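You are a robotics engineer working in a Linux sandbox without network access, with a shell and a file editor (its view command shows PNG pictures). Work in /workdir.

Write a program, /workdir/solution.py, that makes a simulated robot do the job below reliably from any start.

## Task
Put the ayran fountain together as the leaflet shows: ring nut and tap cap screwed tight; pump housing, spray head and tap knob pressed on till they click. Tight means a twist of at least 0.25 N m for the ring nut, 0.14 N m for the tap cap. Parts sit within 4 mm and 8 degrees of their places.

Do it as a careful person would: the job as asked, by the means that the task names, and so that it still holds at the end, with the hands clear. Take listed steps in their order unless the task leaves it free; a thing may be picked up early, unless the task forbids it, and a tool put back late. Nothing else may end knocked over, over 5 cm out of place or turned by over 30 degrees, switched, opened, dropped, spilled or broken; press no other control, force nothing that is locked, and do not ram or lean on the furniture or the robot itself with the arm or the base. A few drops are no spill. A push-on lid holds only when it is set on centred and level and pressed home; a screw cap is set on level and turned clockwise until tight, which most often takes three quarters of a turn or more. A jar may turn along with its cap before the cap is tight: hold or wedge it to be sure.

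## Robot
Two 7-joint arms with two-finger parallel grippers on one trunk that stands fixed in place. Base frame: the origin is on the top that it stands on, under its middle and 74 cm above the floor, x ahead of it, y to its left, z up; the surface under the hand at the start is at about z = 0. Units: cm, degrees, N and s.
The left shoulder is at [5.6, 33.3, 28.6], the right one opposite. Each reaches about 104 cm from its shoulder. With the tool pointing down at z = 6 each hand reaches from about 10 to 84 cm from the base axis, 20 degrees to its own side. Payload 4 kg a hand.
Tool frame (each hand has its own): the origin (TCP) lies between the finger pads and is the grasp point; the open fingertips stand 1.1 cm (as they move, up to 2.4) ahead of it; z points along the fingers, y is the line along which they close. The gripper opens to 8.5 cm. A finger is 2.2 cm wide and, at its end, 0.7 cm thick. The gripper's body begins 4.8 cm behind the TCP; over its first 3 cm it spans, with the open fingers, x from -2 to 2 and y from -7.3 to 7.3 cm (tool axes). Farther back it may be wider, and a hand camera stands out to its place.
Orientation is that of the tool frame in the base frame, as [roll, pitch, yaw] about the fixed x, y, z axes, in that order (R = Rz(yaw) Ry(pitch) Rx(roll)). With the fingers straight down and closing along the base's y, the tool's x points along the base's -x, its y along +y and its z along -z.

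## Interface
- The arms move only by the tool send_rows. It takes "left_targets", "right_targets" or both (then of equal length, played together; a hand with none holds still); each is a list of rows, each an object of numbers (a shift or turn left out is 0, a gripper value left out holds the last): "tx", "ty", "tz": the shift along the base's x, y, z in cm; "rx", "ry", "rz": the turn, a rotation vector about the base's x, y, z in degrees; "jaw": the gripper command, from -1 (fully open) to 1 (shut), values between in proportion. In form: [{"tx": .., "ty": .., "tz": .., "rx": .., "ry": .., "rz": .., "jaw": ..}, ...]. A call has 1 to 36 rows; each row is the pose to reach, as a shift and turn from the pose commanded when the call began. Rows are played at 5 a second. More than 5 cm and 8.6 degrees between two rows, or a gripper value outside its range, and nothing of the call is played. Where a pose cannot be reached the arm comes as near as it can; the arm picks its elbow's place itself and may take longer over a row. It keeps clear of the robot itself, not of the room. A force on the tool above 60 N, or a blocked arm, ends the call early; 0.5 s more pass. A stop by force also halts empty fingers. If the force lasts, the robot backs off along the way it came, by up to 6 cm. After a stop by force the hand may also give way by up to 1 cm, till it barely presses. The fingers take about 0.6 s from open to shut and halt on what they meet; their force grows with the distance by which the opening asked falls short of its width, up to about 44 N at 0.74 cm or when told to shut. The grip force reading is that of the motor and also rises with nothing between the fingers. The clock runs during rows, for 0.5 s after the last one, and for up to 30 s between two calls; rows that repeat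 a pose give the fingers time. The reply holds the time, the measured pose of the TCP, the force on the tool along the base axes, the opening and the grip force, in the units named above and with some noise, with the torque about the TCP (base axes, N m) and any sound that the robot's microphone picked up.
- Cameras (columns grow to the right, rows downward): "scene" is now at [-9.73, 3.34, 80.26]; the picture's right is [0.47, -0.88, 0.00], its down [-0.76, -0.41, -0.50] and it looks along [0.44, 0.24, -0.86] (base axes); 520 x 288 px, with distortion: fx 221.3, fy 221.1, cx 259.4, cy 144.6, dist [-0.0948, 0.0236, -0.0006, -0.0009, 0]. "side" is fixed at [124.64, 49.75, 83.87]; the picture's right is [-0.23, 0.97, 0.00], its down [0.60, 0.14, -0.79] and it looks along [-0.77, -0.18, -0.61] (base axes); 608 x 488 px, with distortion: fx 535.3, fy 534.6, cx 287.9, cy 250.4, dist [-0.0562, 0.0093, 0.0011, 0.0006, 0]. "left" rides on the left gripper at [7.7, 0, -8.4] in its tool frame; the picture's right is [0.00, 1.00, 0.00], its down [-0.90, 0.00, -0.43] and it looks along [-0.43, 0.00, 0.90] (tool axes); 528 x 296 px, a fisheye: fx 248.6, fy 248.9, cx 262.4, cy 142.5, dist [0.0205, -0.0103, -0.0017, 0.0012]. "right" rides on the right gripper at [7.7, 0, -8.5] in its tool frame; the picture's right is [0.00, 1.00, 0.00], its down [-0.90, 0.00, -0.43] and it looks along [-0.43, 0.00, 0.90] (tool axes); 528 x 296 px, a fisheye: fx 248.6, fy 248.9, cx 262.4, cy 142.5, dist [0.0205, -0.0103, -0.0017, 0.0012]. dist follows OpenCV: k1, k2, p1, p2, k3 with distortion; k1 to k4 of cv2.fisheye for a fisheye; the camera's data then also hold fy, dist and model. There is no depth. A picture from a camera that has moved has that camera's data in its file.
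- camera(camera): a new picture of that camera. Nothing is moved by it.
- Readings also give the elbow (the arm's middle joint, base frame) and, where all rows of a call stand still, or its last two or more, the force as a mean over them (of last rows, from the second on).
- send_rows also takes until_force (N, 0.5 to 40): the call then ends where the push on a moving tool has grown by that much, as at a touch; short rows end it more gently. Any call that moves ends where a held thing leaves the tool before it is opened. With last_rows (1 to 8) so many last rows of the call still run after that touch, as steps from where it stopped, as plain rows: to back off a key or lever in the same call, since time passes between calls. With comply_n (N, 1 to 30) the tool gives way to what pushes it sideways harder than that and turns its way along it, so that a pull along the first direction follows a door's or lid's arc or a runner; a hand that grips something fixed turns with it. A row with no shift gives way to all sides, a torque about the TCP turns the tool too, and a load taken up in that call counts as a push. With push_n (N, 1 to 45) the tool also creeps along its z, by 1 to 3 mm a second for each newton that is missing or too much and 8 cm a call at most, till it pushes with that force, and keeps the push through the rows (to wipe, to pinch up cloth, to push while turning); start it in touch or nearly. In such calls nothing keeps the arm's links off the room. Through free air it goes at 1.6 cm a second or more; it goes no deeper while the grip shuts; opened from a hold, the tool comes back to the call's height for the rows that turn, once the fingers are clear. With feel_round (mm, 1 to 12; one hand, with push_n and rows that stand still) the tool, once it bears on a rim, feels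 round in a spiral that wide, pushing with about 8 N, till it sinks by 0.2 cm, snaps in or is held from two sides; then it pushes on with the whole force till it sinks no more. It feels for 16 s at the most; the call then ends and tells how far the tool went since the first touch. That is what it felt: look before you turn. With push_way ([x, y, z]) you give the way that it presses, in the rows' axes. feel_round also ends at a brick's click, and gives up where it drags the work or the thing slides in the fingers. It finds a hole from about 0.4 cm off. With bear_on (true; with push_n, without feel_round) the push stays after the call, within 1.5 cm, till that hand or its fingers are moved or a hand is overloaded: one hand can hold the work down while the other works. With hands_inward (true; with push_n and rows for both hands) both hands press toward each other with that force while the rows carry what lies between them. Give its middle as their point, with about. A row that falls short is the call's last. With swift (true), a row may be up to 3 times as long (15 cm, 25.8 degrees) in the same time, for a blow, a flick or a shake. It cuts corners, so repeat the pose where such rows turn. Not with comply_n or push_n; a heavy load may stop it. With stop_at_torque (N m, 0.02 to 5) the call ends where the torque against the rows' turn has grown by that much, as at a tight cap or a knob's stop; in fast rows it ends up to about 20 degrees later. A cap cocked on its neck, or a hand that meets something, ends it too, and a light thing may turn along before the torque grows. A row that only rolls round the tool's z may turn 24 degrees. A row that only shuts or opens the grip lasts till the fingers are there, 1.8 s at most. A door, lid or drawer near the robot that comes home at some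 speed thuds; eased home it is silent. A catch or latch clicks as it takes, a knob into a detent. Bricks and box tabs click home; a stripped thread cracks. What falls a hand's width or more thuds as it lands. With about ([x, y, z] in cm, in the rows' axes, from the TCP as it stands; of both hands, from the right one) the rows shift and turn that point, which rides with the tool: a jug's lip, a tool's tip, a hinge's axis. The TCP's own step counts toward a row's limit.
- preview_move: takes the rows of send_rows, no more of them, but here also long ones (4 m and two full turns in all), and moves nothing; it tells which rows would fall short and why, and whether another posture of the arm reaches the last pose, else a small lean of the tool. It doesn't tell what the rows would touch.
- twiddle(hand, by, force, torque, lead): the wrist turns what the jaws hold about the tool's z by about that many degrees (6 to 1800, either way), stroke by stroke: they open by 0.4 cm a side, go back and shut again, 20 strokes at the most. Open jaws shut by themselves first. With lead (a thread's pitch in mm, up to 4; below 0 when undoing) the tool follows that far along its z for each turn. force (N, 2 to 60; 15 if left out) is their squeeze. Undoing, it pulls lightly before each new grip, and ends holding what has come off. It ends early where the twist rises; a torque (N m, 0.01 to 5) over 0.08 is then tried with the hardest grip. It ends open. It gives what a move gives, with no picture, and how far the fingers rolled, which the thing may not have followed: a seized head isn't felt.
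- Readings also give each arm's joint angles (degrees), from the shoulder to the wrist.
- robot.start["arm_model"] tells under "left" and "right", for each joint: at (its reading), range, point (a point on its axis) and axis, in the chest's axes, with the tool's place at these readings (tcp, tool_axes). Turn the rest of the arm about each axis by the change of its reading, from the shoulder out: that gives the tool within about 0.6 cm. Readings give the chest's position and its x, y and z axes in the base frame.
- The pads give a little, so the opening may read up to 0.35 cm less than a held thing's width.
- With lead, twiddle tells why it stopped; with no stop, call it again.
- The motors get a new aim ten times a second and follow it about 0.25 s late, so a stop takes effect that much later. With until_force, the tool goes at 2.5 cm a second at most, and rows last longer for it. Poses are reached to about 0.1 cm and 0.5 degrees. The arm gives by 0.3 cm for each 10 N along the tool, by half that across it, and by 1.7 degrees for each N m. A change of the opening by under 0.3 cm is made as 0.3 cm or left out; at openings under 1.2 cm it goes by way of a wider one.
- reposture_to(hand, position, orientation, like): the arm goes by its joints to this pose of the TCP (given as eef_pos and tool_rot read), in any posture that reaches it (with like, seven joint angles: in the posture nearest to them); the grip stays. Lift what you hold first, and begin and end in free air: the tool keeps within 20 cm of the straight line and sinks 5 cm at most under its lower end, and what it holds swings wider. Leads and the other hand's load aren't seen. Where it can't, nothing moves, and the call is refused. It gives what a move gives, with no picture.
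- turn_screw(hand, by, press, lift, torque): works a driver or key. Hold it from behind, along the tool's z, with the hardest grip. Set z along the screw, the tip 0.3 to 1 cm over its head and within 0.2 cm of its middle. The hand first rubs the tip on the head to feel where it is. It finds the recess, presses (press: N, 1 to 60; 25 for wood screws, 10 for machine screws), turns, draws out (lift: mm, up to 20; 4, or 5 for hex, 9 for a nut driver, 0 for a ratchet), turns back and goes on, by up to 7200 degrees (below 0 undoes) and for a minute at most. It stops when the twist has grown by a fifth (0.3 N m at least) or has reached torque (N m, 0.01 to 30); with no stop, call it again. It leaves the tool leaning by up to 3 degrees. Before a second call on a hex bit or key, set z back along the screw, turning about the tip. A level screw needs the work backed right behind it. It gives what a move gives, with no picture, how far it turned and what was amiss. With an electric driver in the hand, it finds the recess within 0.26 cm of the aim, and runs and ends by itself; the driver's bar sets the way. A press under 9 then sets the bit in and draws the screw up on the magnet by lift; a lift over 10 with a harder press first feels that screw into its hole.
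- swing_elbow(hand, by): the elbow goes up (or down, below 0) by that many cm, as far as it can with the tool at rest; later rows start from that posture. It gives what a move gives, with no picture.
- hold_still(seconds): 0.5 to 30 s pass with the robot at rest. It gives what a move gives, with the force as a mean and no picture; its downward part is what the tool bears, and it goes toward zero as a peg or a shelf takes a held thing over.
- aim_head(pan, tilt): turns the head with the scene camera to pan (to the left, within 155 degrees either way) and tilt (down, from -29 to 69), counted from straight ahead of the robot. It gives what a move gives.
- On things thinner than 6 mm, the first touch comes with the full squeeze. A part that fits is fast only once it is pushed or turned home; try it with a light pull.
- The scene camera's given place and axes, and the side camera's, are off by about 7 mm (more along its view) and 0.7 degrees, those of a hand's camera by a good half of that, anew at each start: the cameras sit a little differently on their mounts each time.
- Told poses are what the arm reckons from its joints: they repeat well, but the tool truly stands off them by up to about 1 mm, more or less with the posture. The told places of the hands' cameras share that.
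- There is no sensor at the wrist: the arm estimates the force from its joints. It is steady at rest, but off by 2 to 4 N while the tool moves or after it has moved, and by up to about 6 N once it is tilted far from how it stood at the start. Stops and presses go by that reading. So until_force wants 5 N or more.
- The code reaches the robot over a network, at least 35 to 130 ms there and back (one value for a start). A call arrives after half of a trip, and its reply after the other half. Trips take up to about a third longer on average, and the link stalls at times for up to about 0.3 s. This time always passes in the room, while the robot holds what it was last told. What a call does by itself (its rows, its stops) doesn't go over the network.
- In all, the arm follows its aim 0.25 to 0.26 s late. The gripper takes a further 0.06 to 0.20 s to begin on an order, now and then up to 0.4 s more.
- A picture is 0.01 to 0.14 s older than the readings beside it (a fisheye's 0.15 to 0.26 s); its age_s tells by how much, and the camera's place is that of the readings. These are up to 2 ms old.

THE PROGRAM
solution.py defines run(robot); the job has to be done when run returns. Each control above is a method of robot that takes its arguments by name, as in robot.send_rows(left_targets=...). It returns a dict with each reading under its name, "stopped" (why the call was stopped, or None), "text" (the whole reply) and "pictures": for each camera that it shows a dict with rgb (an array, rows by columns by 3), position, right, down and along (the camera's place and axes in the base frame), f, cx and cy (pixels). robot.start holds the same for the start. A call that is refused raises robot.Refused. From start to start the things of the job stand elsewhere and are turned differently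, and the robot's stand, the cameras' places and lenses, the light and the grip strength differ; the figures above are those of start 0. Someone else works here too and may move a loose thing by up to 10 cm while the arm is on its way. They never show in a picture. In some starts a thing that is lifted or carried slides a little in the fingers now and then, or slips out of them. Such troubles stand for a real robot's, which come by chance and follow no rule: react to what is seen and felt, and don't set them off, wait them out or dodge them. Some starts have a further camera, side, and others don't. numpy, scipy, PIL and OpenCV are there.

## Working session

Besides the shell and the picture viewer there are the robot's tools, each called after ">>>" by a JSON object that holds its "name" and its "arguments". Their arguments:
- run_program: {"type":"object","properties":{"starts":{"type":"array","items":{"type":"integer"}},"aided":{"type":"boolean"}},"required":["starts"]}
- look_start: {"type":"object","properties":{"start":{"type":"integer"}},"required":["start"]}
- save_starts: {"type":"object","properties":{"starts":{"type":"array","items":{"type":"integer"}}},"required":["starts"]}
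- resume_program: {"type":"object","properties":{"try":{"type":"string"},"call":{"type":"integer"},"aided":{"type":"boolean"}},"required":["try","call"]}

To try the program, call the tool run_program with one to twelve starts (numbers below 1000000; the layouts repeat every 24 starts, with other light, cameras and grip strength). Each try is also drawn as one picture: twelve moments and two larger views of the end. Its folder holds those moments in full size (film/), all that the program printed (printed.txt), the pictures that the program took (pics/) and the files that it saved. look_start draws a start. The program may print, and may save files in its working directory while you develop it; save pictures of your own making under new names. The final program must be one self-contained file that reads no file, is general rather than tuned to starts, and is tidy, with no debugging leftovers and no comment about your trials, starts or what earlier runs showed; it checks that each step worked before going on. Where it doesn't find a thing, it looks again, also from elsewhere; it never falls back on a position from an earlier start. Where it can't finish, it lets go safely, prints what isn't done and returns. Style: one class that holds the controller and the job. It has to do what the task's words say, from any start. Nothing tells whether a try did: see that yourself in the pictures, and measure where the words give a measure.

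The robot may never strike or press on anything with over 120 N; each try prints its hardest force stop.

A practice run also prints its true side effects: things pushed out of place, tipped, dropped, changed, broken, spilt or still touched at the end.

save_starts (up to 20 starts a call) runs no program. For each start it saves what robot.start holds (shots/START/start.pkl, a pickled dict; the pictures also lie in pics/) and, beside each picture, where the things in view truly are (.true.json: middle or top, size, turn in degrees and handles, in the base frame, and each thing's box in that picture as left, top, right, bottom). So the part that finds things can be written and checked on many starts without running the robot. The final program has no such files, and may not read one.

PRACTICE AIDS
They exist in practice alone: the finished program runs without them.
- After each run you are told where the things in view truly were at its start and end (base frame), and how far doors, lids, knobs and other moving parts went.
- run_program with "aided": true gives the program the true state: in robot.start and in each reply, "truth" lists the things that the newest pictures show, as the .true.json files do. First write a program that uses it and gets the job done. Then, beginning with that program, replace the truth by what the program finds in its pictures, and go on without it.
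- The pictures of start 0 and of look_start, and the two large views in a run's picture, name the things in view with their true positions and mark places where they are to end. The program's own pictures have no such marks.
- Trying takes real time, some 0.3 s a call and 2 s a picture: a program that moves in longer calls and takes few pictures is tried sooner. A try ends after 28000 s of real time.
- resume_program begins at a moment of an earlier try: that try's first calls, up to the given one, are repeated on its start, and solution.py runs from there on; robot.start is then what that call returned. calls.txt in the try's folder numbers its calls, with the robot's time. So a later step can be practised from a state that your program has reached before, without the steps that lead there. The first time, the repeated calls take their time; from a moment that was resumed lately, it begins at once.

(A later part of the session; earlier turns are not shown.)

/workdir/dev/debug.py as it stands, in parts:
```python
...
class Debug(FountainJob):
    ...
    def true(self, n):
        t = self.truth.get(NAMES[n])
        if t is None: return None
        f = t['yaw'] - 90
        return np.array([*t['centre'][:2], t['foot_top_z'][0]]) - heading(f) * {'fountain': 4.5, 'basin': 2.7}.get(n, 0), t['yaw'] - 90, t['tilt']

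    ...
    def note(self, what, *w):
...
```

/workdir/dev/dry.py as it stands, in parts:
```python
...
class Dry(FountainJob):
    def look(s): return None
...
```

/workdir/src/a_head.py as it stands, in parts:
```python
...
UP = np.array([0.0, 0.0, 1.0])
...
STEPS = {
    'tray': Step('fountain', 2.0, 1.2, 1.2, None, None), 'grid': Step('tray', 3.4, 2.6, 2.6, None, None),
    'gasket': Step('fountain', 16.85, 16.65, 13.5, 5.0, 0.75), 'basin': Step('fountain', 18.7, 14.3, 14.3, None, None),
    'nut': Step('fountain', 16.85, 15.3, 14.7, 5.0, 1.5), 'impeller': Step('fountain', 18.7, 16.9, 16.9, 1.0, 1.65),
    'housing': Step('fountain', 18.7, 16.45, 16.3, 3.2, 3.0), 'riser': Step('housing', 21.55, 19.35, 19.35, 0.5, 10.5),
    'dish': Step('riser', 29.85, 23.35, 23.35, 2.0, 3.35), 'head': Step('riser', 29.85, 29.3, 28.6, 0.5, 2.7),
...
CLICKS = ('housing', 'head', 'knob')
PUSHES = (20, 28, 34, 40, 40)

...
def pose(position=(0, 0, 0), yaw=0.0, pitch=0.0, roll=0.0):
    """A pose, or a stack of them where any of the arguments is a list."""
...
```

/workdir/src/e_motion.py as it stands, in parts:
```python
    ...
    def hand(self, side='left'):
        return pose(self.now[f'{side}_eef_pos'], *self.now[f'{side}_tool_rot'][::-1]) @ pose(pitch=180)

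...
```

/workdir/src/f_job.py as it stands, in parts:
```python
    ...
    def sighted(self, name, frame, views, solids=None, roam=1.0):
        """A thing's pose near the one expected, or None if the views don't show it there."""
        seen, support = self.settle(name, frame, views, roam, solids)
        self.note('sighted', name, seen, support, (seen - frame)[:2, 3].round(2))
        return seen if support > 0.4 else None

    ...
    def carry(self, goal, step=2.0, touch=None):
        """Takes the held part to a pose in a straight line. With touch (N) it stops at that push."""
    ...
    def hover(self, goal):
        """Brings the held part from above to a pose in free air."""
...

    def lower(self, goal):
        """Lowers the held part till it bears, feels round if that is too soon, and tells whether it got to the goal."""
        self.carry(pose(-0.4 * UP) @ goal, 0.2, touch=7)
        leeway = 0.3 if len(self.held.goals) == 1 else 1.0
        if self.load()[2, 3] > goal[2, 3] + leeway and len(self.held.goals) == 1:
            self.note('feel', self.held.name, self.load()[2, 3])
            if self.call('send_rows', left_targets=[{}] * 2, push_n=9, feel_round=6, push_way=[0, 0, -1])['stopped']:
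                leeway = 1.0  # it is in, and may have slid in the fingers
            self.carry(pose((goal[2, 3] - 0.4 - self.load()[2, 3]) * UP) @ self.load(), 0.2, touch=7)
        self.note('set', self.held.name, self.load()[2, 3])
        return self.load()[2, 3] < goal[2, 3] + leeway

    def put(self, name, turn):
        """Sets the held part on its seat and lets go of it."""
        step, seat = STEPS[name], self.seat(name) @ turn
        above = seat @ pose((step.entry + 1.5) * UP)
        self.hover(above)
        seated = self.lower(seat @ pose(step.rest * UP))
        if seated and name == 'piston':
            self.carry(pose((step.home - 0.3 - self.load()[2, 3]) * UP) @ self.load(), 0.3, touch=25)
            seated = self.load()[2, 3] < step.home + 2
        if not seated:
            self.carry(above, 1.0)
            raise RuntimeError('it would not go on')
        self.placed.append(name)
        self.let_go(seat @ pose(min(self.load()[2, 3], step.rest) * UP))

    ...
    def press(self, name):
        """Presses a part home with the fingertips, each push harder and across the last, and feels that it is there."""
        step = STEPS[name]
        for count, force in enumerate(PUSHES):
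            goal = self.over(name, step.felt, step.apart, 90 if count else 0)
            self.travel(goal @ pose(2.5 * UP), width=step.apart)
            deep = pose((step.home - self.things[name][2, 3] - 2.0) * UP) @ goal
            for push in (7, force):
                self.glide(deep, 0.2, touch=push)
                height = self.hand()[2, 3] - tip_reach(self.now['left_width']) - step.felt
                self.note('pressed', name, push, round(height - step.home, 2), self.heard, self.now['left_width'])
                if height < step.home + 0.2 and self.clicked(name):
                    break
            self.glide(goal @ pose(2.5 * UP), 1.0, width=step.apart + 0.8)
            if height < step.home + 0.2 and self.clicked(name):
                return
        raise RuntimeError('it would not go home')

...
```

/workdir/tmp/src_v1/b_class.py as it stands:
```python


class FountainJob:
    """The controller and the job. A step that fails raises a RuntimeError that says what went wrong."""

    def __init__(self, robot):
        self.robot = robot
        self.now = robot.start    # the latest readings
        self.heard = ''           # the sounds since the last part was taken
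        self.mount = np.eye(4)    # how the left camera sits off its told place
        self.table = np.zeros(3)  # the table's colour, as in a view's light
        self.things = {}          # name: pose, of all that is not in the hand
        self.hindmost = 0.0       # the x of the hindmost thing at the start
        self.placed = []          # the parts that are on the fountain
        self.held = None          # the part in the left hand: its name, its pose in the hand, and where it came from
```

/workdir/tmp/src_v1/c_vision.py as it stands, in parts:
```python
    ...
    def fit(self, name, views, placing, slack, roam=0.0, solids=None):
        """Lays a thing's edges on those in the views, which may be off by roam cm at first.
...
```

```bash
cd /workdir && cat src/c_vision.py src/d_find.py
```

```text
    # ------------------------------------------------------------------ pictures

    def view_of(self, picture, hand, width):
        view = SimpleNamespace(hand=hand, camera=np.eye(4), lens=picture['dist'],
                               focal=np.array([picture['f'], picture['fy']]), middle=np.array([picture['cx'], picture['cy']]))
        view.camera[:3] = np.transpose([picture['right'], picture['down'], picture['along'], picture['position']])
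        rgb = cv2.GaussianBlur(picture['rgb'].astype(np.float32), (0, 0), 0.5) + 8
        view.light = np.log(rgb)
        level = cv2.GaussianBlur(rgb.mean(2, keepdims=True), (0, 0), 5)[..., None] + 8
        dx, dy = (cv2.Sobel(rgb, cv2.CV_32F, *order, scale=1 / 8) / level for order in ((1, 0), (0, 1)))
        view.slopes = np.dstack([(dx * dx).mean(2), (dx * dy).mean(2), (dy * dy).mean(2)])
        rows, columns = np.indices(view.light.shape[:2])
        view.free = (np.hypot(columns - view.middle[0], rows - view.middle[1]) < 255).astype(np.float32)
        view.free[[0, 1, -2, -1]] = 0
        spheres = hand_spheres(width)
        spheres = spheres[spheres[:, 2] < 6]
        centres = into_base(hand, spheres[:, :3])
        sizes = view.focal[0] * spheres[:, 3] / np.linalg.norm(centres - self.eye(view), axis=1)
        for pixel, size in zip(self.project(view, centres), sizes):
            cv2.circle(view.free, tuple(int(p) for p in pixel), int(size) + 3, 0, -1)
        return view

    def eye(self, view):
        return (view.camera @ self.mount)[:3, 3]

    def project(self, view, points, mount=None):
        """The fisheye picture's pixels of points in the base frame."""
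        seen = into_frame(view.camera @ (self.mount if mount is None else mount), points)
        aside = np.hypot(seen[..., 0], seen[..., 1]) + 1e-9
        angle = np.arctan2(aside, seen[..., 2])
        spread = angle * np.polyval([*view.lens[3::-1], 1], np.minimum(angle, 1.3) ** 2) / aside
        return seen[..., :2] * spread[..., None] * view.focal + view.middle

    def edges_in(self, view, name, frame, solids=None):
        """A thing's edges that a view should show: points in its own frame, pixels, and normals in the picture."""
        eye = into_frame(frame, self.eye(view))
        solids = solids or SHAPES[name]
        edges = outline(solids, eye, np.linalg.norm(eye - solids[-1].z1 * UP) / 70)
        points = into_base(frame, edges[:, :3])
        pixels = self.project(view, points)
        keep = sample(view.free, pixels[None])[0] > 0.9 if len(edges) else np.zeros(0, bool)
        for other, place in self.things.items():
            if other != name and keep.any():
                keep[keep] = unhidden(SHAPES[other], into_frame(place, points[keep]), into_frame(place, self.eye(view)))
        along = self.project(view, into_base(frame, edges[:, :3] + 0.01 * edges[:, 3:])) - pixels
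        normals = along[:, ::-1] * [1, -1] / (np.linalg.norm(along, axis=1, keepdims=True) + 1e-9)
        return edges[keep, :3], pixels[keep], normals[keep]

    @staticmethod
    def contrast(view, pixels, normals):
        """How strongly the picture changes along the normals, and across them."""
        xx, xy, yy = np.moveaxis(sample(view.slopes, pixels), -1, 0)
        x, y = normals[..., 0], normals[..., 1]
        along = np.maximum(xx * x * x + 2 * xy * x * y + yy * y * y, 0)
        return np.sqrt(along), np.sqrt(np.maximum(xx + yy - along, 0))

    def best_shift(self, view, pixels, normals, roam):
        """The shift, of up to roam pixels, that lays expected edges best on the picture's, and how well."""
        steps = np.linspace(-roam, roam, 2 * min(int(roam), 12) + 1)
        shifts = np.stack(np.meshgrid(steps, steps), -1).reshape(-1, 2)
        along, across = self.contrast(view, pixels[:, None] + shifts, normals[:, None])
        clear = np.maximum(along - across - 0.006, 0)
        scores = (clear / (clear + 0.04)).sum(0) / (len(pixels) + 10) * (1 - 0.1 * (shifts ** 2).sum(1) / roam ** 2)
        return shifts[scores.argmax()], scores.max()

    def nearest_edges(self, view, pixels, normals, reach):
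        """For each expected edge point, how far along its normal the picture has an edge, and how clearly."""
        offsets = np.arange(-reach - 1, reach + 1.1, 0.5)
        along, across = self.contrast(view, pixels[:, None] + normals[:, None] * offsets[:, None], normals[:, None])
        before, here, after = along[:, :-2], along[:, 1:-1], along[:, 2:]
        clear = np.maximum(here - across[:, 1:-1] - 0.006, 0)
        peaks = ((here >= before) & (here > after)) * clear / (clear + 0.025)
        best = np.arange(len(pixels)), (peaks * np.exp(-0.5 * (offsets[1:-1] / reach) ** 2)).argmax(1)
        nudge = (before - after)[best] / np.minimum((before - 2 * here + after)[best], -1e-9) / 4
        return offsets[1:-1][best[1]] + np.clip(nudge, -0.5, 0.5), peaks[best]

    def fit(self, name, views, placing, slack, roam=0.0, solids=None):
        """Lays a thing's edges on those in the views, which may be off by roam cm at first.

        placing(x, view) gives the thing's pose and the camera's mount for the unknowns x, which are expected
        to lie within slack of 0. Returns x and the share of the thing's edges that the views bear out.
        """
        x, slack, support = np.zeros(len(slack)), np.array(slack, float), 0.0
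        for reach in (3.0, 2.5, 1.5, 1.5):
            matches = []
            for view in views:
                frame, mount = placing(x, view)
                points, _, normals = self.edges_in(view, name, frame, solids)
                if len(points) < 8:
                    continue
                pixels = self.project(view, into_base(frame, points), mount)
                if roam:
                    scale = view.focal[0] / np.linalg.norm(self.eye(view) - into_base(frame, points.mean(0)))
                    pixels += self.best_shift(view, pixels, normals, roam * scale)[0]
                offsets, weights = self.nearest_edges(view, pixels, normals, reach)
                matches.append((view, points, normals, (pixels * normals).sum(1) + offsets, weights))
            if not matches:
                return x, 0.0

            def misses(trial):
                return np.concatenate([(self.project(view, into_base(frame, points), mount) * normals).sum(1) - found
                                       for view, points, normals, found, _ in matches for frame, mount in [placing(trial, view)]])

            weights = np.concatenate([match[-1] for match in matches])
            x = least_squares(lambda trial: np.r_[misses(trial) * weights, 0.3 * trial / slack], x, x_scale=slack,
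                              loss='soft_l1' if roam else 'cauchy', f_scale=reach / 4, max_nfev=10).x
            support, roam = np.mean(ramp(weights, 0.1, 0.4) * ramp(abs(misses(x)), 1.6, 0.8)), 0.0
        return x, support

    def settle(self, name, frame, views, roam=1.0, solids=None):
        """Where, near this pose and at its height, a thing stands in the views, and how well they bear it out."""
        def moved(x):
            return pose([x[0], x[1], 0]) @ frame @ pose(yaw=x[2] * (name in TURNS))
        x, support = self.fit(name, views, lambda x, view: (moved(x), self.mount), (2, 2, 10), roam, solids)
        return moved(x), support

    def calibrate(self, views):
        """Finds how the camera sits on the hand, and the fountain's place, from views all round the fountain."""
        fountain, mount = self.things['fountain'], self.mount

        def placing(x, view=None):
            return fountain @ pose([x[0], x[1], 0], x[2]), mount @ pose(x[3:6], *x[6:])
        x, support = self.fit('fountain', views, placing, (2, 2, 5, 0.5, 0.5, 0.5, 0.5, 0.5, 0.5), roam=1.6)
        self.things['fountain'], self.mount = placing(x)
        return support

    # ------------------------------------------------------------------ finding things

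    def learn_table_colour(self, views):
        points = TABLE[40:-50:5, 45:-55:5]
        lights = np.vstack([sample(view.light, pixels)[sample(view.free, pixels) > 0.9]
                            for view in views for pixels in [self.project(view, points)]])
        self.table = np.median(lights, 0)

    def likeness(self, view, colour):
        """How much each pixel looks like a colour, from 0 to 1."""
        light = view.light - self.table
        value, red, yellow = light.max(2), light[..., 0] - light[..., 1], light[..., 1] - light[..., 2]
        chroma = np.hypot(red, yellow)
        if colour in HUES:
            hue, leeway = HUES[colour]
            off = abs((np.degrees(np.arctan2(yellow, red)) - hue + 180) % 360 - 180)
            return ramp(chroma, 0.15, 0.33) * ramp(off, leeway + 6, leeway)
        if colour == 'striped':
            busy = cv2.blur(np.sqrt(view.slopes[..., 0] + view.slopes[..., 2]), (3, 3))
            return ramp(chroma, 0.3, 0.15) * ramp(cv2.morphologyEx(busy, cv2.MORPH_OPEN, np.ones((9, 9))), 0.012, 0.04)
        return ramp(chroma, 0.35, 0.2) * (ramp(value, 0.2, 0.55) if colour == 'white' else ramp(value, 0.15, -0.6))

    def spots(self, name, views):
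        """Places on the table that have a thing's colour and size, the likeliest first, with their scores."""
        blot = BLOTS[name]
        reach = int((blot.outer + 1.2) / CELL)
        radius = CELL * np.hypot(*np.mgrid[-reach:reach + 1, -reach:reach + 1])
        inside = (radius >= blot.hole) & (radius <= blot.inner)
        around = (radius < blot.hole - 0.4) | ((radius >= blot.outer) & (radius <= blot.outer + 1.2))
        total, weight = 0.0, 0.0
        for view in views:
            points = TABLE + blot.height * UP
            pixels, rays = self.project(view, points), self.eye(view) - points
            free = sample(view.free, pixels)
            match = sample(self.likeness(view, blot.colour), pixels) * free
            (seen_in, seen_around), (hits_in, hits_around) = (
                [cv2.filter2D(image, -1, mask / mask.sum()) for mask in (inside, around)] for image in (free, match))
            worth = (seen_in > 0.6) * (seen_around > 0.3) * (rays[..., 2] / np.linalg.norm(rays, axis=-1)) ** 6
            total += worth * (hits_in / (seen_in + 0.02) - hits_around / (seen_around + 0.02))
            weight += worth
        scores = total / (weight + 0.02)
        peaks = np.argwhere((scores == cv2.dilate(scores, np.ones((9, 9)))) & (scores > 0.12))
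        return sorted(((TABLE[row, column], scores[row, column]) for row, column in peaks), key=lambda spot: -spot[1])

    def best_views(self, name, frame, views, count):
        """The views that show most of a thing, and from near."""
        def worth(view):
            ray = self.eye(view) - frame[:3, 3]
            edges = outline(SHAPES[name], into_frame(frame, self.eye(view)), np.linalg.norm(ray) / 70)
            return len(self.edges_in(view, name, frame)[0]) / (len(edges) + 1) * (ray[2] / np.linalg.norm(ray)) ** 2
        rated = sorted(((worth(view), index) for index, view in enumerate(views)), reverse=True)
        return [views[index] for rating, index in rated[:count] if rating > 0.2]

    def search(self, name, views):
        """A thing's pose, if the views show it standing anywhere on the table."""
        best, best_score, tried = None, 0.12, 0
        for spot, score in self.spots(name, views):
            if score < best_score or tried == 16:
                break
            if self.room(spot + 0.5 * UP, skip=(name,)) < 0.7 * BLOTS[name].inner:
                continue
            shown = self.best_views(name, pose(spot), views, 3)
            if not shown:
                continue
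            tried += 1
            turned = [pose(spot, yaw) for yaw in range(0, *TURNS.get(name, (1, 1)))]
            frame = max(turned, key=lambda frame: sum(
                self.best_shift(view, pixels, normals, view.focal[0] / np.linalg.norm(self.eye(view) - spot))[1]
                for view in shown[:2] for _, pixels, normals in [self.edges_in(view, name, frame)] if len(pixels)))
            frame, support = self.settle(name, frame, shown, roam=1.5)
            self.note('   cand', name, spot[:2].round(1), round(score, 2), round(support, 2))
            if support > 0.35 and score * support > best_score:
                best, best_score = frame, score * support
        return best

    def room(self, points, skip=()):
        """The distance from points to the nearest of the known things."""
        nearest = np.full(points.shape[:-1], np.inf)
        for name, frame in self.things.items():
            if name not in skip:
                nearest = np.minimum(nearest, gap(SHAPES[name], into_frame(frame, points)))
        return nearest

    def stock_block(self, views):
        """Places the riser and the piston, which is the white one, in the drying block's holes."""
        holes = self.things['block'] @ pose([[0, BLOCK_HOLE, 0.5], [0, -BLOCK_HOLE, 0.5]])
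        stems = holes[:, None, :3, 3] + np.outer(np.linspace(3, 7.5, 10), UP)
        whiteness = sum((sample(self.likeness(view, 'white'), pixels) * sample(view.free, pixels)).mean(1)
                        for view in self.best_views('block', self.things['block'], views, 4) for pixels in [self.project(view, stems)])
        self.note('   whiteness', whiteness)
        for name, hole in zip(('riser', 'piston'), holes[np.argsort(whiteness)]):
            if name not in self.placed:
                self.things[name] = hole

    def find(self, names, views):
        """Enters those of these things that the views show on the table, and returns the others."""
        for name in names:
            self.things.pop(name, None)
        for name in names:
            frame = self.search(name, views)
            if frame is not None:
                self.things[name] = frame
                if name == 'block':
                    self.stock_block(views)
        return [name for name in names if name not in self.things]

    def note(self, *words):
        pass
```

```bash
cd /workdir && cat src/e_motion.py src/g_run.py; cat dev/mk.sh; ls dev; cat dev/debug*.py 2>/dev/null | head -120
```

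```text
    # ------------------------------------------------------------------ moving

    def call(self, control, **arguments):
        reply = getattr(self.robot, control)(**arguments)
        self.now = {**self.now, **reply}
        self.heard += str(reply.get('heard', ''))
        if 'left the tool' in (reply['stopped'] or ''):
            raise RuntimeError('it slipped out of the fingers')
        return reply

    def hand(self, side='left'):
        return pose(self.now[f'{side}_eef_pos'], *self.now[f'{side}_tool_rot'][::-1]) @ pose(pitch=180)

    def here(self, side='left'):
        return stance(self.hand(side), side, self.now[f'{side}_joint angles'])

    def look(self):
        picture = self.call('camera', camera='left')['pictures']['left']
        return self.view_of(picture, self.hand(), self.now['left_width'])

    @staticmethod
    def rows(start, frames, width=None):
        turns = Rotation.from_matrix(frames[:, :3, :3] @ start[:3, :3].T).as_rotvec(degrees=True)
        jaw = {} if width is None else {'jaw': 1 - 2 * width / WIDE}
        return [dict(zip(('tx', 'ty', 'tz', 'rx', 'ry', 'rz'), row), **jaw)
                for row in np.c_[frames[:, :3, 3] - start[:3, 3], turns].tolist()]

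    def follow(self, frames, side='left', width=None, touch=None):
        """Takes a hand through poses. With touch (N) it stops at that push and returns True."""
        options, size = ({'until_force': touch}, 36) if touch else ({}, 20)
        frames = frames if touch else np.concatenate([frames, frames[[-1, -1]]])
        for piece in np.array_split(frames, -(-len(frames) // size)):
            stopped = self.call('send_rows', **{f'{side}_targets': self.rows(self.hand(side), piece, width)}, **options)['stopped']
            if stopped and touch:
                return True
            if stopped or np.linalg.norm((self.hand(side) - piece[-1])[:3, 3]) > 1.5:
                raise RuntimeError(f'the {side} hand did not get where it was sent')
        return False

    def glide(self, goal, step=2.0, side='left', **options):
        """Moves a hand in a straight line, by step cm a row."""
        return self.follow(paced([[self.here(side), stance(goal, side)]], step), side, **options)

    def set_jaws(self, width, sides=('left',)):
        self.call('send_rows', **{f'{side}_targets': [{'jaw': max(1 - 2 * width / WIDE, -1)}] * 4 for side in sides})

    def gaps(self, hands, spheres, skip=()):
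        """For each pose of a hand, the distance from each of its spheres to what stands around."""
        points = spheres[:, :3] @ hands[:, :3, :3].transpose(0, 2, 1) + hands[:, None, :3, 3]
        return np.min([self.room(points, skip), gap(ROBOT, points), gap(LEAFLET, points - [self.hindmost, 0, 0])], 0) - spheres[:, 3]

    @staticmethod
    def bulk(width, name=None, grasp=None):
        """The spheres that cover a hand and the part that it holds."""
        load = into_base(grasp, skin(SHAPES[name])) if name else np.empty((0, 3))
        return np.vstack([hand_spheres(width), np.c_[load, np.zeros(len(load))]])

    def awkwardness(self, hands, spheres, side='left', skip=(), backs=(0, 3, 7, 12)):
        """How hard each pose is to come to along the hand's z, for what stands around and for the joints."""
        crowding = [np.exp(-self.gaps(hands @ pose(back * UP), spheres, skip) / 0.35).sum(1) for back in backs]
        return np.sum(crowding, 0) + strain(hands, side) + strain(hands @ pose(backs[-1] * UP), side) + (joints(hands, side)[:, 6] / 400) ** 2

    def travel(self, goal, side='left', width=None):
        """Takes a hand to a pose by the shortest way that keeps well clear of everything."""
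        start, end = self.here(side), stance(goal, side)
        spheres = self.bulk(max(width or 0, self.now[f'{side}_width']), *(self.held.name, self.held.grasp) if self.held else ())
        ways = []
        for leave, arrive, bulge in product((0, 4, 9, 15, 22, 30), (0, 4, 9, 15, 22, 30), (0, 0.35)):
            middle = arc(backed(start, leave), backed(end, arrive), bulge, side)
            ways.append([[start, middle[0]]] * (leave > 0) + [middle] + [[middle[-1], end]] * (arrive > 0))
        best, best_cost = None, np.inf
        for hands, legs in sorted(((paced(legs, 1.5), legs) for legs in ways), key=lambda way: len(way[0])):
            if len(hands) >= best_cost:
                break
            cost = len(hands) + (100 * np.exp(-self.gaps(hands, spheres).min(1) / 0.6) + 5 * strain(hands, side)).sum()
            if cost < best_cost:
                best, best_cost = legs, cost
        self.note('travel', side, end.round(1), 'cost', round(best_cost), 'gap', self.gaps(paced(best, 1.5), spheres).min().round(1))
        self.follow(paced(best, 3.0 if self.held else 4.5), side, width)
        if abs(self.now[f'{side}_joint angles'][2]) > 20 and self.gaps(goal[None], spheres).min() > 3:
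            self.raise_elbow(goal, side)

    def raise_elbow(self, goal, side):
        """Brings the elbow, which drifts aside on long ways, back up."""
        try:
            self.call('reposture_to', hand=side, position=goal[:3, 3].tolist(), like=joints(goal, side).tolist(),
                      orientation=angles(goal @ pose(pitch=180))[::-1].tolist())
        except self.robot.Refused:
            return
        self.glide(goal, side=side)

    def look_from(self, goal, width=None):
        self.travel(goal, width=width)
        return self.look()

    def tour(self, hands):
        """The views from those of these poses that the left hand can take with ease."""
        easy = self.awkwardness(np.array(hands), hand_spheres(WIDE), backs=(0,)) < 2
        return [self.look_from(hand, WIDE) for hand in np.array(hands)[easy]]


def run(robot):
    FountainJob(robot).run()
#!/bin/bash
cd /workdir
cat src/[a-f]_*.py > solution.py
if [ "$1" = final ]; then cat src/g_run.py >> solution.py; else cat dev/debug.py >> solution.py; fi
if [ "$1" = drop ]; then cat dev/drop.py >> solution.py; echo "DROPS = '$2'.split()" >> solution.py; fi
python -m py_compile solution.py && wc -l solution.py
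ba.py
base.py
cam.py
data.py
debug.py
dif.py
dif2.py
dig.py
drop.py
dry.py
h.py
inh2.py
inhand.py
meas.py
mk.sh
off.py
shp.py
state.py
tune.py
v1.py
x1.py
x2.py
x3.py
xg.py
xg.sh


import pickle, time, traceback
np.set_printoptions(suppress=True, linewidth=200)
NAMES = {'fountain': 'ayran fountain', 'tray': 'drip tray', 'grid': 'drip grid', 'gasket': 'basin gasket', 'basin': 'copper basin', 'impeller': 'impeller', 'riser': 'riser tube', 'dish': 'froth dish', 'piston': 'tap piston', 'nut': 'ring nut', 'housing': 'pump housing', 'head': 'spray head', 'cap': 'tap cap', 'knob': 'tap knob', 'block': 'drying block'}


LOG = open('log.txt', 'w', buffering=1)


def print(*a, **k):
    __import__('builtins').print(*a, file=LOG)


class Debug(FountainJob):
    def __init__(self, robot):
        super().__init__(robot)
        self.truth, self.count, self.calls, self.stage, self.inhand = {}, 0, 0, 'survey', None
        self.learn(robot.start)

    def learn(self, r):
        t = r.get('truth')
        for x in (t['things'] if isinstance(t, dict) else t or []):
            old = self.truth.get(x['name'])
            short = [k for k, v in NAMES.items() if v == x['name']]
            if old and short and np.linalg.norm(np.subtract(old['centre'], x['centre'])) > 0.4 and short[0] != self.stage:
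                print(f'[{self.calls}] MOVED', x['name'], old['centre'], x['centre'], x['tilt'])
            self.truth[x['name']] = x

    def true(self, n):
        t = self.truth.get(NAMES[n])
        if t is None: return None
        f = t['yaw'] - 90
        return np.array([*t['centre'][:2], t['foot_top_z'][0]]) - heading(f) * {'fountain': 4.5, 'basin': 2.7}.get(n, 0), t['yaw'] - 90, t['tilt']

    def err(self, n, F):
        t = self.true(n)
        if t is None: return ''
        return f"err {(F[:3, 3] - t[0]).round(2)}" + (f" yaw {(angles(F)[0] - t[1] + 90) % 180 - 90:.1f}" if n in TURNS else '') + (f' tilt {t[2]}' if t[2] else '')

    def call(self, control, **a):
        self.calls += 1
        r = getattr(self.robot, control)(**a)
        self.learn(r)
        if (r['stopped'] and 'as much as was asked' not in r['stopped']) or r.get('heard'):
            print(f'[{self.calls}] {control} stopped:', r['stopped'], '| heard', r.get('heard'))
        for l in r['text'].split('\n'):
            if 'reach' in l or 'short' in l: print(f'[{self.calls}]   >', l)
        robot, self.robot = self.robot, SimpleNamespace(**{control: lambda **k: r})
        try: return super().call(control, **a)
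        finally: self.robot = robot

    def view_of(self, picture, hand, width):
        self.count += 1
        p = dict(picture); p.update(tcp=self.now['left_eef_pos'], rpy=self.now['left_tool_rot'], width=width, q=self.now['left_joint angles'],
                                    truth=dict(self.truth), mount=self.mount, things=dict(self.things), held=self.held and (self.held.name, self.held.grasp, self.held.origin), placed=list(self.placed), table=self.table)
        pickle.dump(p, open(f'p{self.count:03d}_{self.stage}.pkl', 'wb'))
        v = super().view_of(picture, hand, width); v.number = self.count
        return v

    def fit_part(self, name):
        if name in getattr(self, 'skip', ()): return
        self.stage = name
        print(f'[{self.calls}] ==== {name} t={self.now["clock"]}')
        return super().fit_part(name)

    def say(self, words):
        self.look()
        print(f'[{self.calls}] SAY', words, '| widths', self.now['left_width'], self.now['right_width'], 'hand', self.here().round(1), 'true', self.true(self.stage) if self.stage in NAMES else '')

    def find(self, names, views):
        r = super().find(names, views)
        for n in names:
            print(f'[{self.calls}] found', n, *((self.things[n][:2, 3].round(1), self.err(n, self.things[n])) if n in self.things else ('NOT',)))
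        return r

    def note(self, what, *w):
        head = f'[{self.calls}] {what}'
        if what == 'calibrated': print(head, round(w[0], 2), self.err('fountain', self.things['fountain']), self.mount[:3, 3].round(2), angles(self.mount).round(2))
        elif what == 'sighted': print(head, w[0], f'p{self.count} sup {w[2]:.2f} shift', w[3], self.err(w[0], w[1]))
        elif what in ('gripped', 'lifted', 'hover'):
            t = self.true(w[0])
            self.look(); t = self.true(w[0])
            belief = self.held.grasp[:3, 3].round(2) if self.held else ''
            print(head, w[0], f'p{self.count} w {self.now["left_width"]} stance', self.here().round(1), 'belief', belief, *(('true', into_frame(self.hand(), t[0]).round(2), 'tilt', t[2]) if t else ()),
                  *(('to seat', (t[0] - w[1][:3, 3]).round(2)) if t and what == 'hover' else ()), 'F', self.now['left_contact_force'])
        elif what == 'set': print(head, w[0], round(w[1], 2), 'true', self.true(w[0]))
        else: print(head, *w)


def run(robot):
    job = Debug(robot)
    if 'STATE' in globals():
        d = pickle.loads(STATE); job.things, job.mount, job.table, job.placed = d['things'], d['mount'], d['table'], d['placed']
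        job.hindmost = min(f[0, 3] for f in job.things.values()); job.survey = lambda: None
        if d['held']: job.held = SimpleNamespace(name=d['held'][0], grasp=d['held'][1], origin=d['held'][2], goals={'left': d['held'][2] @ np.linalg.inv(d['held'][1])})
        for n in list(STEPS):
            if n not in DO: job.skip = getattr(job, 'skip', ()) + (n,)
    try: job.run()
    except Exception:
        print(traceback.format_exc()[-700:]); job.look()
    print('END', job.now['clock'], job.calls, job.placed)
    f = job.true('fountain')
    if f:
        for n in STEPS:
            t = job.true(n)
            if t: print('  final', n, into_frame(pose(f[0], f[1]), t[0]).round(2), 'tilt', t[2], *((round(t[1] - f[1], 1),) if n in TURNS else ()))
```

```bash
cd /workdir && cat dev/dif2.py; echo ------; cat dev/xg.py; echo -----; cat dev/dig.py; cat dev/drop.py; cat dev/off.py; ls runs 2>/dev/null | tail -30; ls
```

```text
from inhand import *
R={}
for run in sorted(glob.glob('/workdir/runs/02[2345]*')):
    for name,d in pics(run).items():
        if sys.argv[1]=='g':
            if 'hover' not in d or name not in('gasket','nut'): continue
            j=job(); v=get(j,run,d['hover']); T=v.d['truth']; j.things=dict(j.things)
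            B=v.hand@v.d['held'][1]; tp=true_pose(T,name); rot=lambda e:(e@v.hand[:3,:3])
            P2,_=j.settle(name,B,[v],0.4); row=[]
            for k in (3,5):
                mk=lambda x: pose(x[:3])@B@pose((0,0,0),0,*(x[3:] if k==5 else (0,0)))
                x,s=j.fit(name,[v],lambda x,view:(mk(x),j.mount),(1,1,1,10,10)[:k],0.6)
                row+=[*rot((mk(x)-P2)[:3,3]),*x[3:],s]
            R.setdefault(name,[]).append(row)
        elif name!='basin' and 'gripped' in d:
            j=job(); v=get(j,run,d['gripped']); T=v.d['truth']; B=v.hand@v.d['held'][1]; tp=true_pose(T,name)
            Hh=pose((0,0,0),angles(v.hand)[0]); rot=lambda e:(e@Hh[:3,:3])[:2]
            P,s=j.settle(name,B,[v],0.6)
            R.setdefault(name,[]).append([*rot((B-tp)[:3,3]),*rot((P-tp)[:3,3]),s])
for n,r in R.items():
    r=np.array(r); print(f'{n:9s}',len(r),'mean',r.mean(0).round(2),'std',r.std(0).round(2),'min',r[:,-1].min().round(2))
------


def run(robot):
    j = Debug(robot); d = pickle.loads(STATE); j.things, j.mount, j.table, j.placed = d['things'], d['mount'], d['table'], d['placed']; j.hindmost = 20; j.stage = 'gasket'
    j.note = lambda *a: None
    j.look(); ax = j.true('fountain')[0]
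    g = d['held'][1]; yaw0 = -195
    def H(tip, yaw, w, off=(0, 0)): return pose(ax + (*off, tip + tip_reach(w)), yaw)
    def st(): j.look(); t = j.true('gasket'); return (t[0] - ax).round(2), t[2]
    j.glide(pose(ax + (*TRIALS[0][0], 16.65), yaw0) @ pose(yaw=angles(g)[0]) @ np.linalg.inv(g), 0.3); j.set_jaws(1.7); j.glide(j.hand() @ pose(4 * UP))
    for i, (off, w, depths) in enumerate(TRIALS):
        if i:
            j.glide(H(19, yaw0, 6.6), width=6.6); j.glide(H(max(st()[0][2], 13.7), yaw0, 5.6), 0.5, touch=10); j.set_jaws(5.3)
            for _ in range(2):
                try: j.glide(H(17.5, yaw0, 5.6), 0.5)
                except RuntimeError as e: print(e)
            j.glide(H(17.5, yaw0, 5.6, off)); j.glide(H(16.75, yaw0, 5.6, off), 0.2, touch=6); j.set_jaws(6.6); j.glide(H(19.5, yaw0, 6.6))
        print('TRIAL', off, w, depths, 'start', *st()); out = []
        for k, (tip, f) in enumerate(depths):
            yaw = yaw0 + 90 * (k % 2)
            j.glide(H(18.2, yaw, w, off), width=w)
            j.glide(H(tip, yaw, w, off), 0.2, touch=f); out.append(f'{j.hand()[2, 3] - tip_reach(w):.2f} w{j.now["left_width"]:.2f} F{j.now["left_contact_force"][2]:.0f}')
            try: j.glide(H(18.2, yaw, w, off), 1.0)
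            except RuntimeError: j.glide(H(18.2, yaw, w, off), 1.0)
            s = st(); out[-1] += f' -> {s[0]} t{s[1]}'
        print('   ' + '\n   '.join(out))
-----
import sys, re, glob, os, numpy as np
def vec(s): return np.array(s.split(), float)
def digest(d):
    L = open(d + '/log.txt').read().split('\n'); out = []; stage = ''; ref = None; tb = False
    for l in L:
        keep = False
        if '====' in l: stage = l.split()[2]
        if any(k in l for k in ('MOVED', 'NOT', '  >', ' feel ', 'SAY', 'Error', 'crack', 'thud', 'in hand')): keep = True
        if 'stopped:' in l and 'snap' not in l and 'torque asked' not in l: keep = True
        if ' found ' in l and stage: keep = True
        m = re.search(r'err \[([^\]]*)\]', l)
        if m and np.abs(vec(m.group(1))).max() > (0.5 if 'found' in l else 0.2): keep = True
        m = re.search(r'sup ([\d.]+)', l)
        if m and float(m.group(1)) < 0.6: keep = True
        m = re.search(r'calibrated ([\d.]+)', l)
        if m and float(m.group(1)) < 0.7: keep = True
        m = re.search(r'belief \[([^\]]*)\] true \[([^\]]*)\] tilt (\d+)', l)
        if m and (np.abs(vec(m.group(1)) - vec(m.group(2))).max() > 0.25 or int(m.group(3)) > 1): keep = True; l = re.sub(r'stance \[[^\]]*\]| F \[.*', '', l)
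        m = re.search(r'to seat \[([^\]]*)\]', l)
        if m and np.abs(vec(m.group(1))[:2]).max() > 0.25: keep = True
        m = re.search(r'pressed \w+ (\d+)', l)
        if m and int(m.group(1)) >= 40: keep = True
        if keep: out.append('    ' + re.sub(r' +', ' ', l)[:230])
    end = [l for l in L if l.startswith('END')]
    HOME = dict(tray=(14.8,1.2),grid=(14.8,2.6),gasket=(0,13.5),basin=(0,14.3),nut=(0,14.7),impeller=(0,16.9),housing=(0,16.3),riser=(0,19.35),dish=(0,23.35),head=(0,28.6),piston=(14.8,14.9),cap=(14.8,18.9),knob=(14.8,21.9))
    bad = []
    for l in L:
        m = re.match(r'  final (\w+) \[([^\]]*)\] tilt (\d+)', l)
        if m:
            e = vec(m.group(2)) - [HOME[m.group(1)][0], 0, HOME[m.group(1)][1]]
            if np.linalg.norm(e) > 0.3 or int(m.group(3)) > 3: bad.append(m.group(1) + (str(e.round(2)) if len(bad) < 2 else ''))
    print(os.path.basename(d), ' '.join(end[0].split()[:3]) if end else 'NO END', 'last', stage, 'BAD ' + ' '.join(bad) if bad else 'ok', 'snaps', sum('heard snap' in l for l in L), 'tight', sum('twiddle stopped: the twist at the wrist rose to the torque' in l for l in L))
    print('\n'.join(out[:int(os.environ.get('N', 25))])) if out else None
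pat = sys.argv[1] if sys.argv[1:] else sorted(glob.glob('/workdir/runs/*'))[-1].split('/')[-1][:3]
for d in sorted(glob.glob(f'/workdir/runs/{pat}*')): digest(d)


class Drop(Debug):
    """dev only: lets each part fall once, to try the recovery."""
    def note(self, what, *w):
        super().note(what, *w)
        done = self.__dict__.setdefault('dropped', set())
        rng = self.__dict__.setdefault('rng', np.random.default_rng(int(self.robot.start['pictures']['left']['rgb'].sum()) % 9999))
        if what == 'lifted' and w[0] not in done and w[0] in DROPS:
            done.add(w[0]); h = rng.uniform(1, 7)
            self.carry(pose(h * UP) @ self.load())
            side = 'right' if w[0] == 'basin' and rng.random() < 0.5 else 'left'
            print('SAY dropping', w[0], round(self.load()[2, 3], 1), side)
            try: self.call('send_rows', **{side + '_targets': [{'jaw': 1 - 2 * (GRIPS[w[0]].width + 0.5) / WIDE}] * 5})
            except RuntimeError: pass
            raise RuntimeError('dropped')


Debug = Drop
import sys, glob, pickle, time, importlib
import numpy as np, cv2
np.set_printoptions(suppress=True, linewidth=160)
import os
def build(extra=()):
    parts = ['a_head', 'b_class', 'c_vision', 'd_find', 'e_motion', 'f_job']
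    src = ''
    for p in parts:
        f = f'/workdir/src/{p}.py'
        if os.path.exists(f): src += open(f).read()
    return src
exec(compile(build(), 'built', 'exec'))
NAMES = {'fountain': 'ayran fountain', 'tray': 'drip tray', 'grid': 'drip grid', 'gasket': 'basin gasket', 'basin': 'copper basin', 'impeller': 'impeller', 'riser': 'riser tube', 'dish': 'froth dish', 'piston': 'tap piston', 'nut': 'ring nut', 'housing': 'pump housing', 'head': 'spray head', 'cap': 'tap cap', 'knob': 'tap knob', 'block': 'drying block'}
def true_pose(T, n):
    t = T.get(NAMES[n])
    if t is None: return None
    f = t['yaw'] - 90 if n != 'block' else t['yaw'] - 90
    c = np.array([*t['centre'][:2], t['foot_top_z'][0]]) - heading(f) * {'fountain': 4.5, 'basin': 2.7}.get(n, 0)
    return pose(c, f)
class Fake:
    start = {}
    class Refused(Exception): pass
def job():
    return FountainJob(Fake())
def mount_of(x):
    m = np.eye(4); m[:3, :3] = Rotation.from_rotvec(x[3:6], degrees=True).as_matrix(); m[:3, 3] = x[:3]; return m
def load(j, pat):
    o = []
    for f in sorted(glob.glob(f'/workdir/runs/{pat}*.pkl')):
        p = pickle.load(open(f, 'rb'))
        if 'tcp' not in p: continue
        H = pose(p['tcp'], *p['rpy'][::-1]) @ pose(pitch=180)
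        if 'mount' in p: j.mount = p['mount']
        v = j.view_of(p, H, p['width']); v.d = p; v.rgb = p['rgb']; v.name = f.split('/')[-1][:-4]; v.run = f.split('/')[-2]; o.append(v)
    return o
def overlay(j, v, n, F, half=None, size=300, gain=1, dots=True, solids=None, centre=None, label=''):
    pts, px, nr = j.edges_in(v, n, F, solids)
    allp = j.project(v, into_base(F, outline(solids or SHAPES[n], into_frame(F, j.eye(v)), 0.3)[:, :3]))
    u = (allp.min(0) + allp.max(0)) / 2 if centre is None else j.project(v, into_base(F, centre))
    half = half or (allp.max(0) - allp.min(0)).max() / 2 + 8
    sc = size / 2 / half; x0, y0 = u - half
    im = cv2.warpAffine(v.rgb[..., ::-1].copy(), np.array([[sc, 0, -x0 * sc], [0, sc, -y0 * sc]]), (size, size), flags=cv2.INTER_CUBIC)
    if gain != 1: im = (255 * (im / 255.) ** (1 / gain)).astype(np.uint8)
    if dots:
        for q in (px - [x0, y0]) * sc: cv2.circle(im, (int(round(q[0] * 4)), int(round(q[1] * 4))), 4, (0, 255, 0), -1, cv2.LINE_AA, 2)
    cv2.putText(im, label or v.name[1:].replace('_left', ''), (3, 11), 0, 0.38, (0, 255, 255), 1)
    return im
def save(ims, cols, f='/workdir/tmp/m.png'):
    ims = list(ims); H = max(i.shape[0] for i in ims); W = max(i.shape[1] for i in ims)
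    ims = [cv2.copyMakeBorder(i, 0, H - i.shape[0], 0, W - i.shape[1], 0) for i in ims]
    while len(ims) % cols: ims.append(np.zeros_like(ims[0]))
    cv2.imwrite(f, np.vstack([np.hstack(ims[r:r + cols]) for r in range(0, len(ims), cols)]))
016_start7
017_start7
018_start102
018_start106
018_start111
018_start119
018_start96
018_start97
019_start7
020_start7
021_start7
022_start7
023_start100
023_start101
023_start104
023_start105
023_start106
023_start119
023_start96
023_start97
023_start98
023_start99
024_start105
024_start126
024_start131
025_start126
025_start132
025_start133
026_start132
027_start132
__pycache__
dev
pics
runs
shots
solution.py
src
start0
tmp
```

```bash
cd /workdir && python - <<'E'
import re
f='src/f_job.py'; s=open(f).read()
s=s.replace('''    def lower(self, goal):''','''    def line_up(self):
        """Sees the held part over the fountain, both in one picture, which tells best how they stand to each other."""
        view, load = self.look(), self.load()

        def placing(x, view=None):
            return pose(x[:3]) @ load @ pose((0, 0, 0), 0, *x[3:]), self.mount
        x, support = self.fit(self.held.name, [view], placing, (1, 1, 1, 10, 10), roam=0.6)
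        fountain = self.sighted('fountain', self.things['fountain'], [view], roam=0.4)
        self.note('line up', x.round(2), round(support, 2))
        if fountain is None or support < 0.5:
            raise RuntimeError('it is not over its seat')
        self.held.grasp = np.linalg.inv(self.hand()) @ placing(x)[0]
        self.things['fountain'][:3, 3] = fountain[:3, 3]

    def lower(self, goal):''')
s=s.replace('''        step, seat = STEPS[name], self.seat(name) @ turn
        above = seat @ pose((step.entry + 1.5) * UP)
        self.hover(above)
        seated = self.lower(seat @ pose(step.rest * UP))
''','''        step = STEPS[name]
        above = turn @ pose((step.entry + 1.5) * UP)
        self.hover(self.seat(name) @ above)
        if name == 'gasket':
            self.line_up()
            self.hover(self.seat(name) @ above)
        seat = self.seat(name) @ turn
        seated = self.lower(seat @ pose(step.rest * UP))
''')
s=s.replace("            self.hover(self.seat(name) @ above)\n        seat","            self.carry(self.seat(name) @ above)\n            self.note('hover', name, self.seat(name) @ above)\n        seat")
s=s.replace("            self.carry(above, 1.0)\n","            self.carry(self.seat(name) @ above, 1.0)\n")
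s=s.replace("enumerate(PUSHES)","enumerate(CLICK_PUSHES if name in CLICKS else PUSHES)")
open(f,'w').write(s)
f='src/a_head.py'; s=open(f).read()
s=s.replace("PUSHES = (20, 28, 34, 40, 40)","PUSHES, CLICK_PUSHES = (12, 14, 20, 30, 40), (25, 33, 40, 40)")
open(f,'w').write(s)
f='src/b_class.py'; s=open(f).read()
s=s.replace("# the part in the left hand: its name, its pose in the hand, and where it came from","# the gripped part: its name, the pose it came from, the hands' poses there, its pose in the left hand")
open(f,'w').write(s)
f='dev/debug.py'; s=open(f).read()
s=s.replace("(t[0] - w[1][:3, 3]).round(2))","(t[0] - w[1][:3, 3]).round(2), 'to axis', (t[0] - self.true('fountain')[0])[:2].round(2))")
open(f,'w').write(s)
E
grep -n "pressed gasket\|pressed impeller\|pressed piston\|pressed dish\|pressed riser" runs/023_start10[0145]/log.txt | head -50; dev/mk.sh
```

```text
runs/023_start100/log.txt:82:[101] pressed gasket 7 2.3  4.99
runs/023_start100/log.txt:83:[102] pressed gasket 20 0.01  4.99
runs/023_start100/log.txt:132:[203] pressed impeller 7 0.01  0.91
runs/023_start100/log.txt:162:[256] pressed riser 7 -0.03  0.47
runs/023_start100/log.txt:175:[284] pressed dish 7 0.01  2.0
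runs/023_start100/log.txt:204:[337] pressed piston 7 -0.0  0.0
runs/023_start101/log.txt:78:[99] pressed gasket 7 2.53  5.0
runs/023_start101/log.txt:79:[100] pressed gasket 20 0.02  5.0
runs/023_start101/log.txt:126:[193] pressed impeller 7 -0.01  1.04
runs/023_start101/log.txt:155:[240] pressed riser 7 -0.04  0.52
runs/023_start101/log.txt:175:[277] pressed dish 7 0.01  1.96
runs/023_start101/log.txt:208:[334] pressed piston 7 -0.0  0.0
runs/023_start104/log.txt:84:[97] pressed gasket 7 2.25  5.0
runs/023_start104/log.txt:85:[98] pressed gasket 20 0.02  5.0
runs/023_start104/log.txt:134:[203] pressed impeller 7 0.02  1.05
runs/023_start104/log.txt:163:[255] pressed riser 7 -0.03  0.51
runs/023_start104/log.txt:176:[279] pressed dish 7 0.06  2.05
runs/023_start104/log.txt:205:[326] pressed piston 7 -0.0  0.0
runs/023_start105/log.txt:80:[99] pressed gasket 7 2.24  4.99
runs/023_start105/log.txt:81:[100] pressed gasket 20 0.01  4.99
1127 solution.py
```

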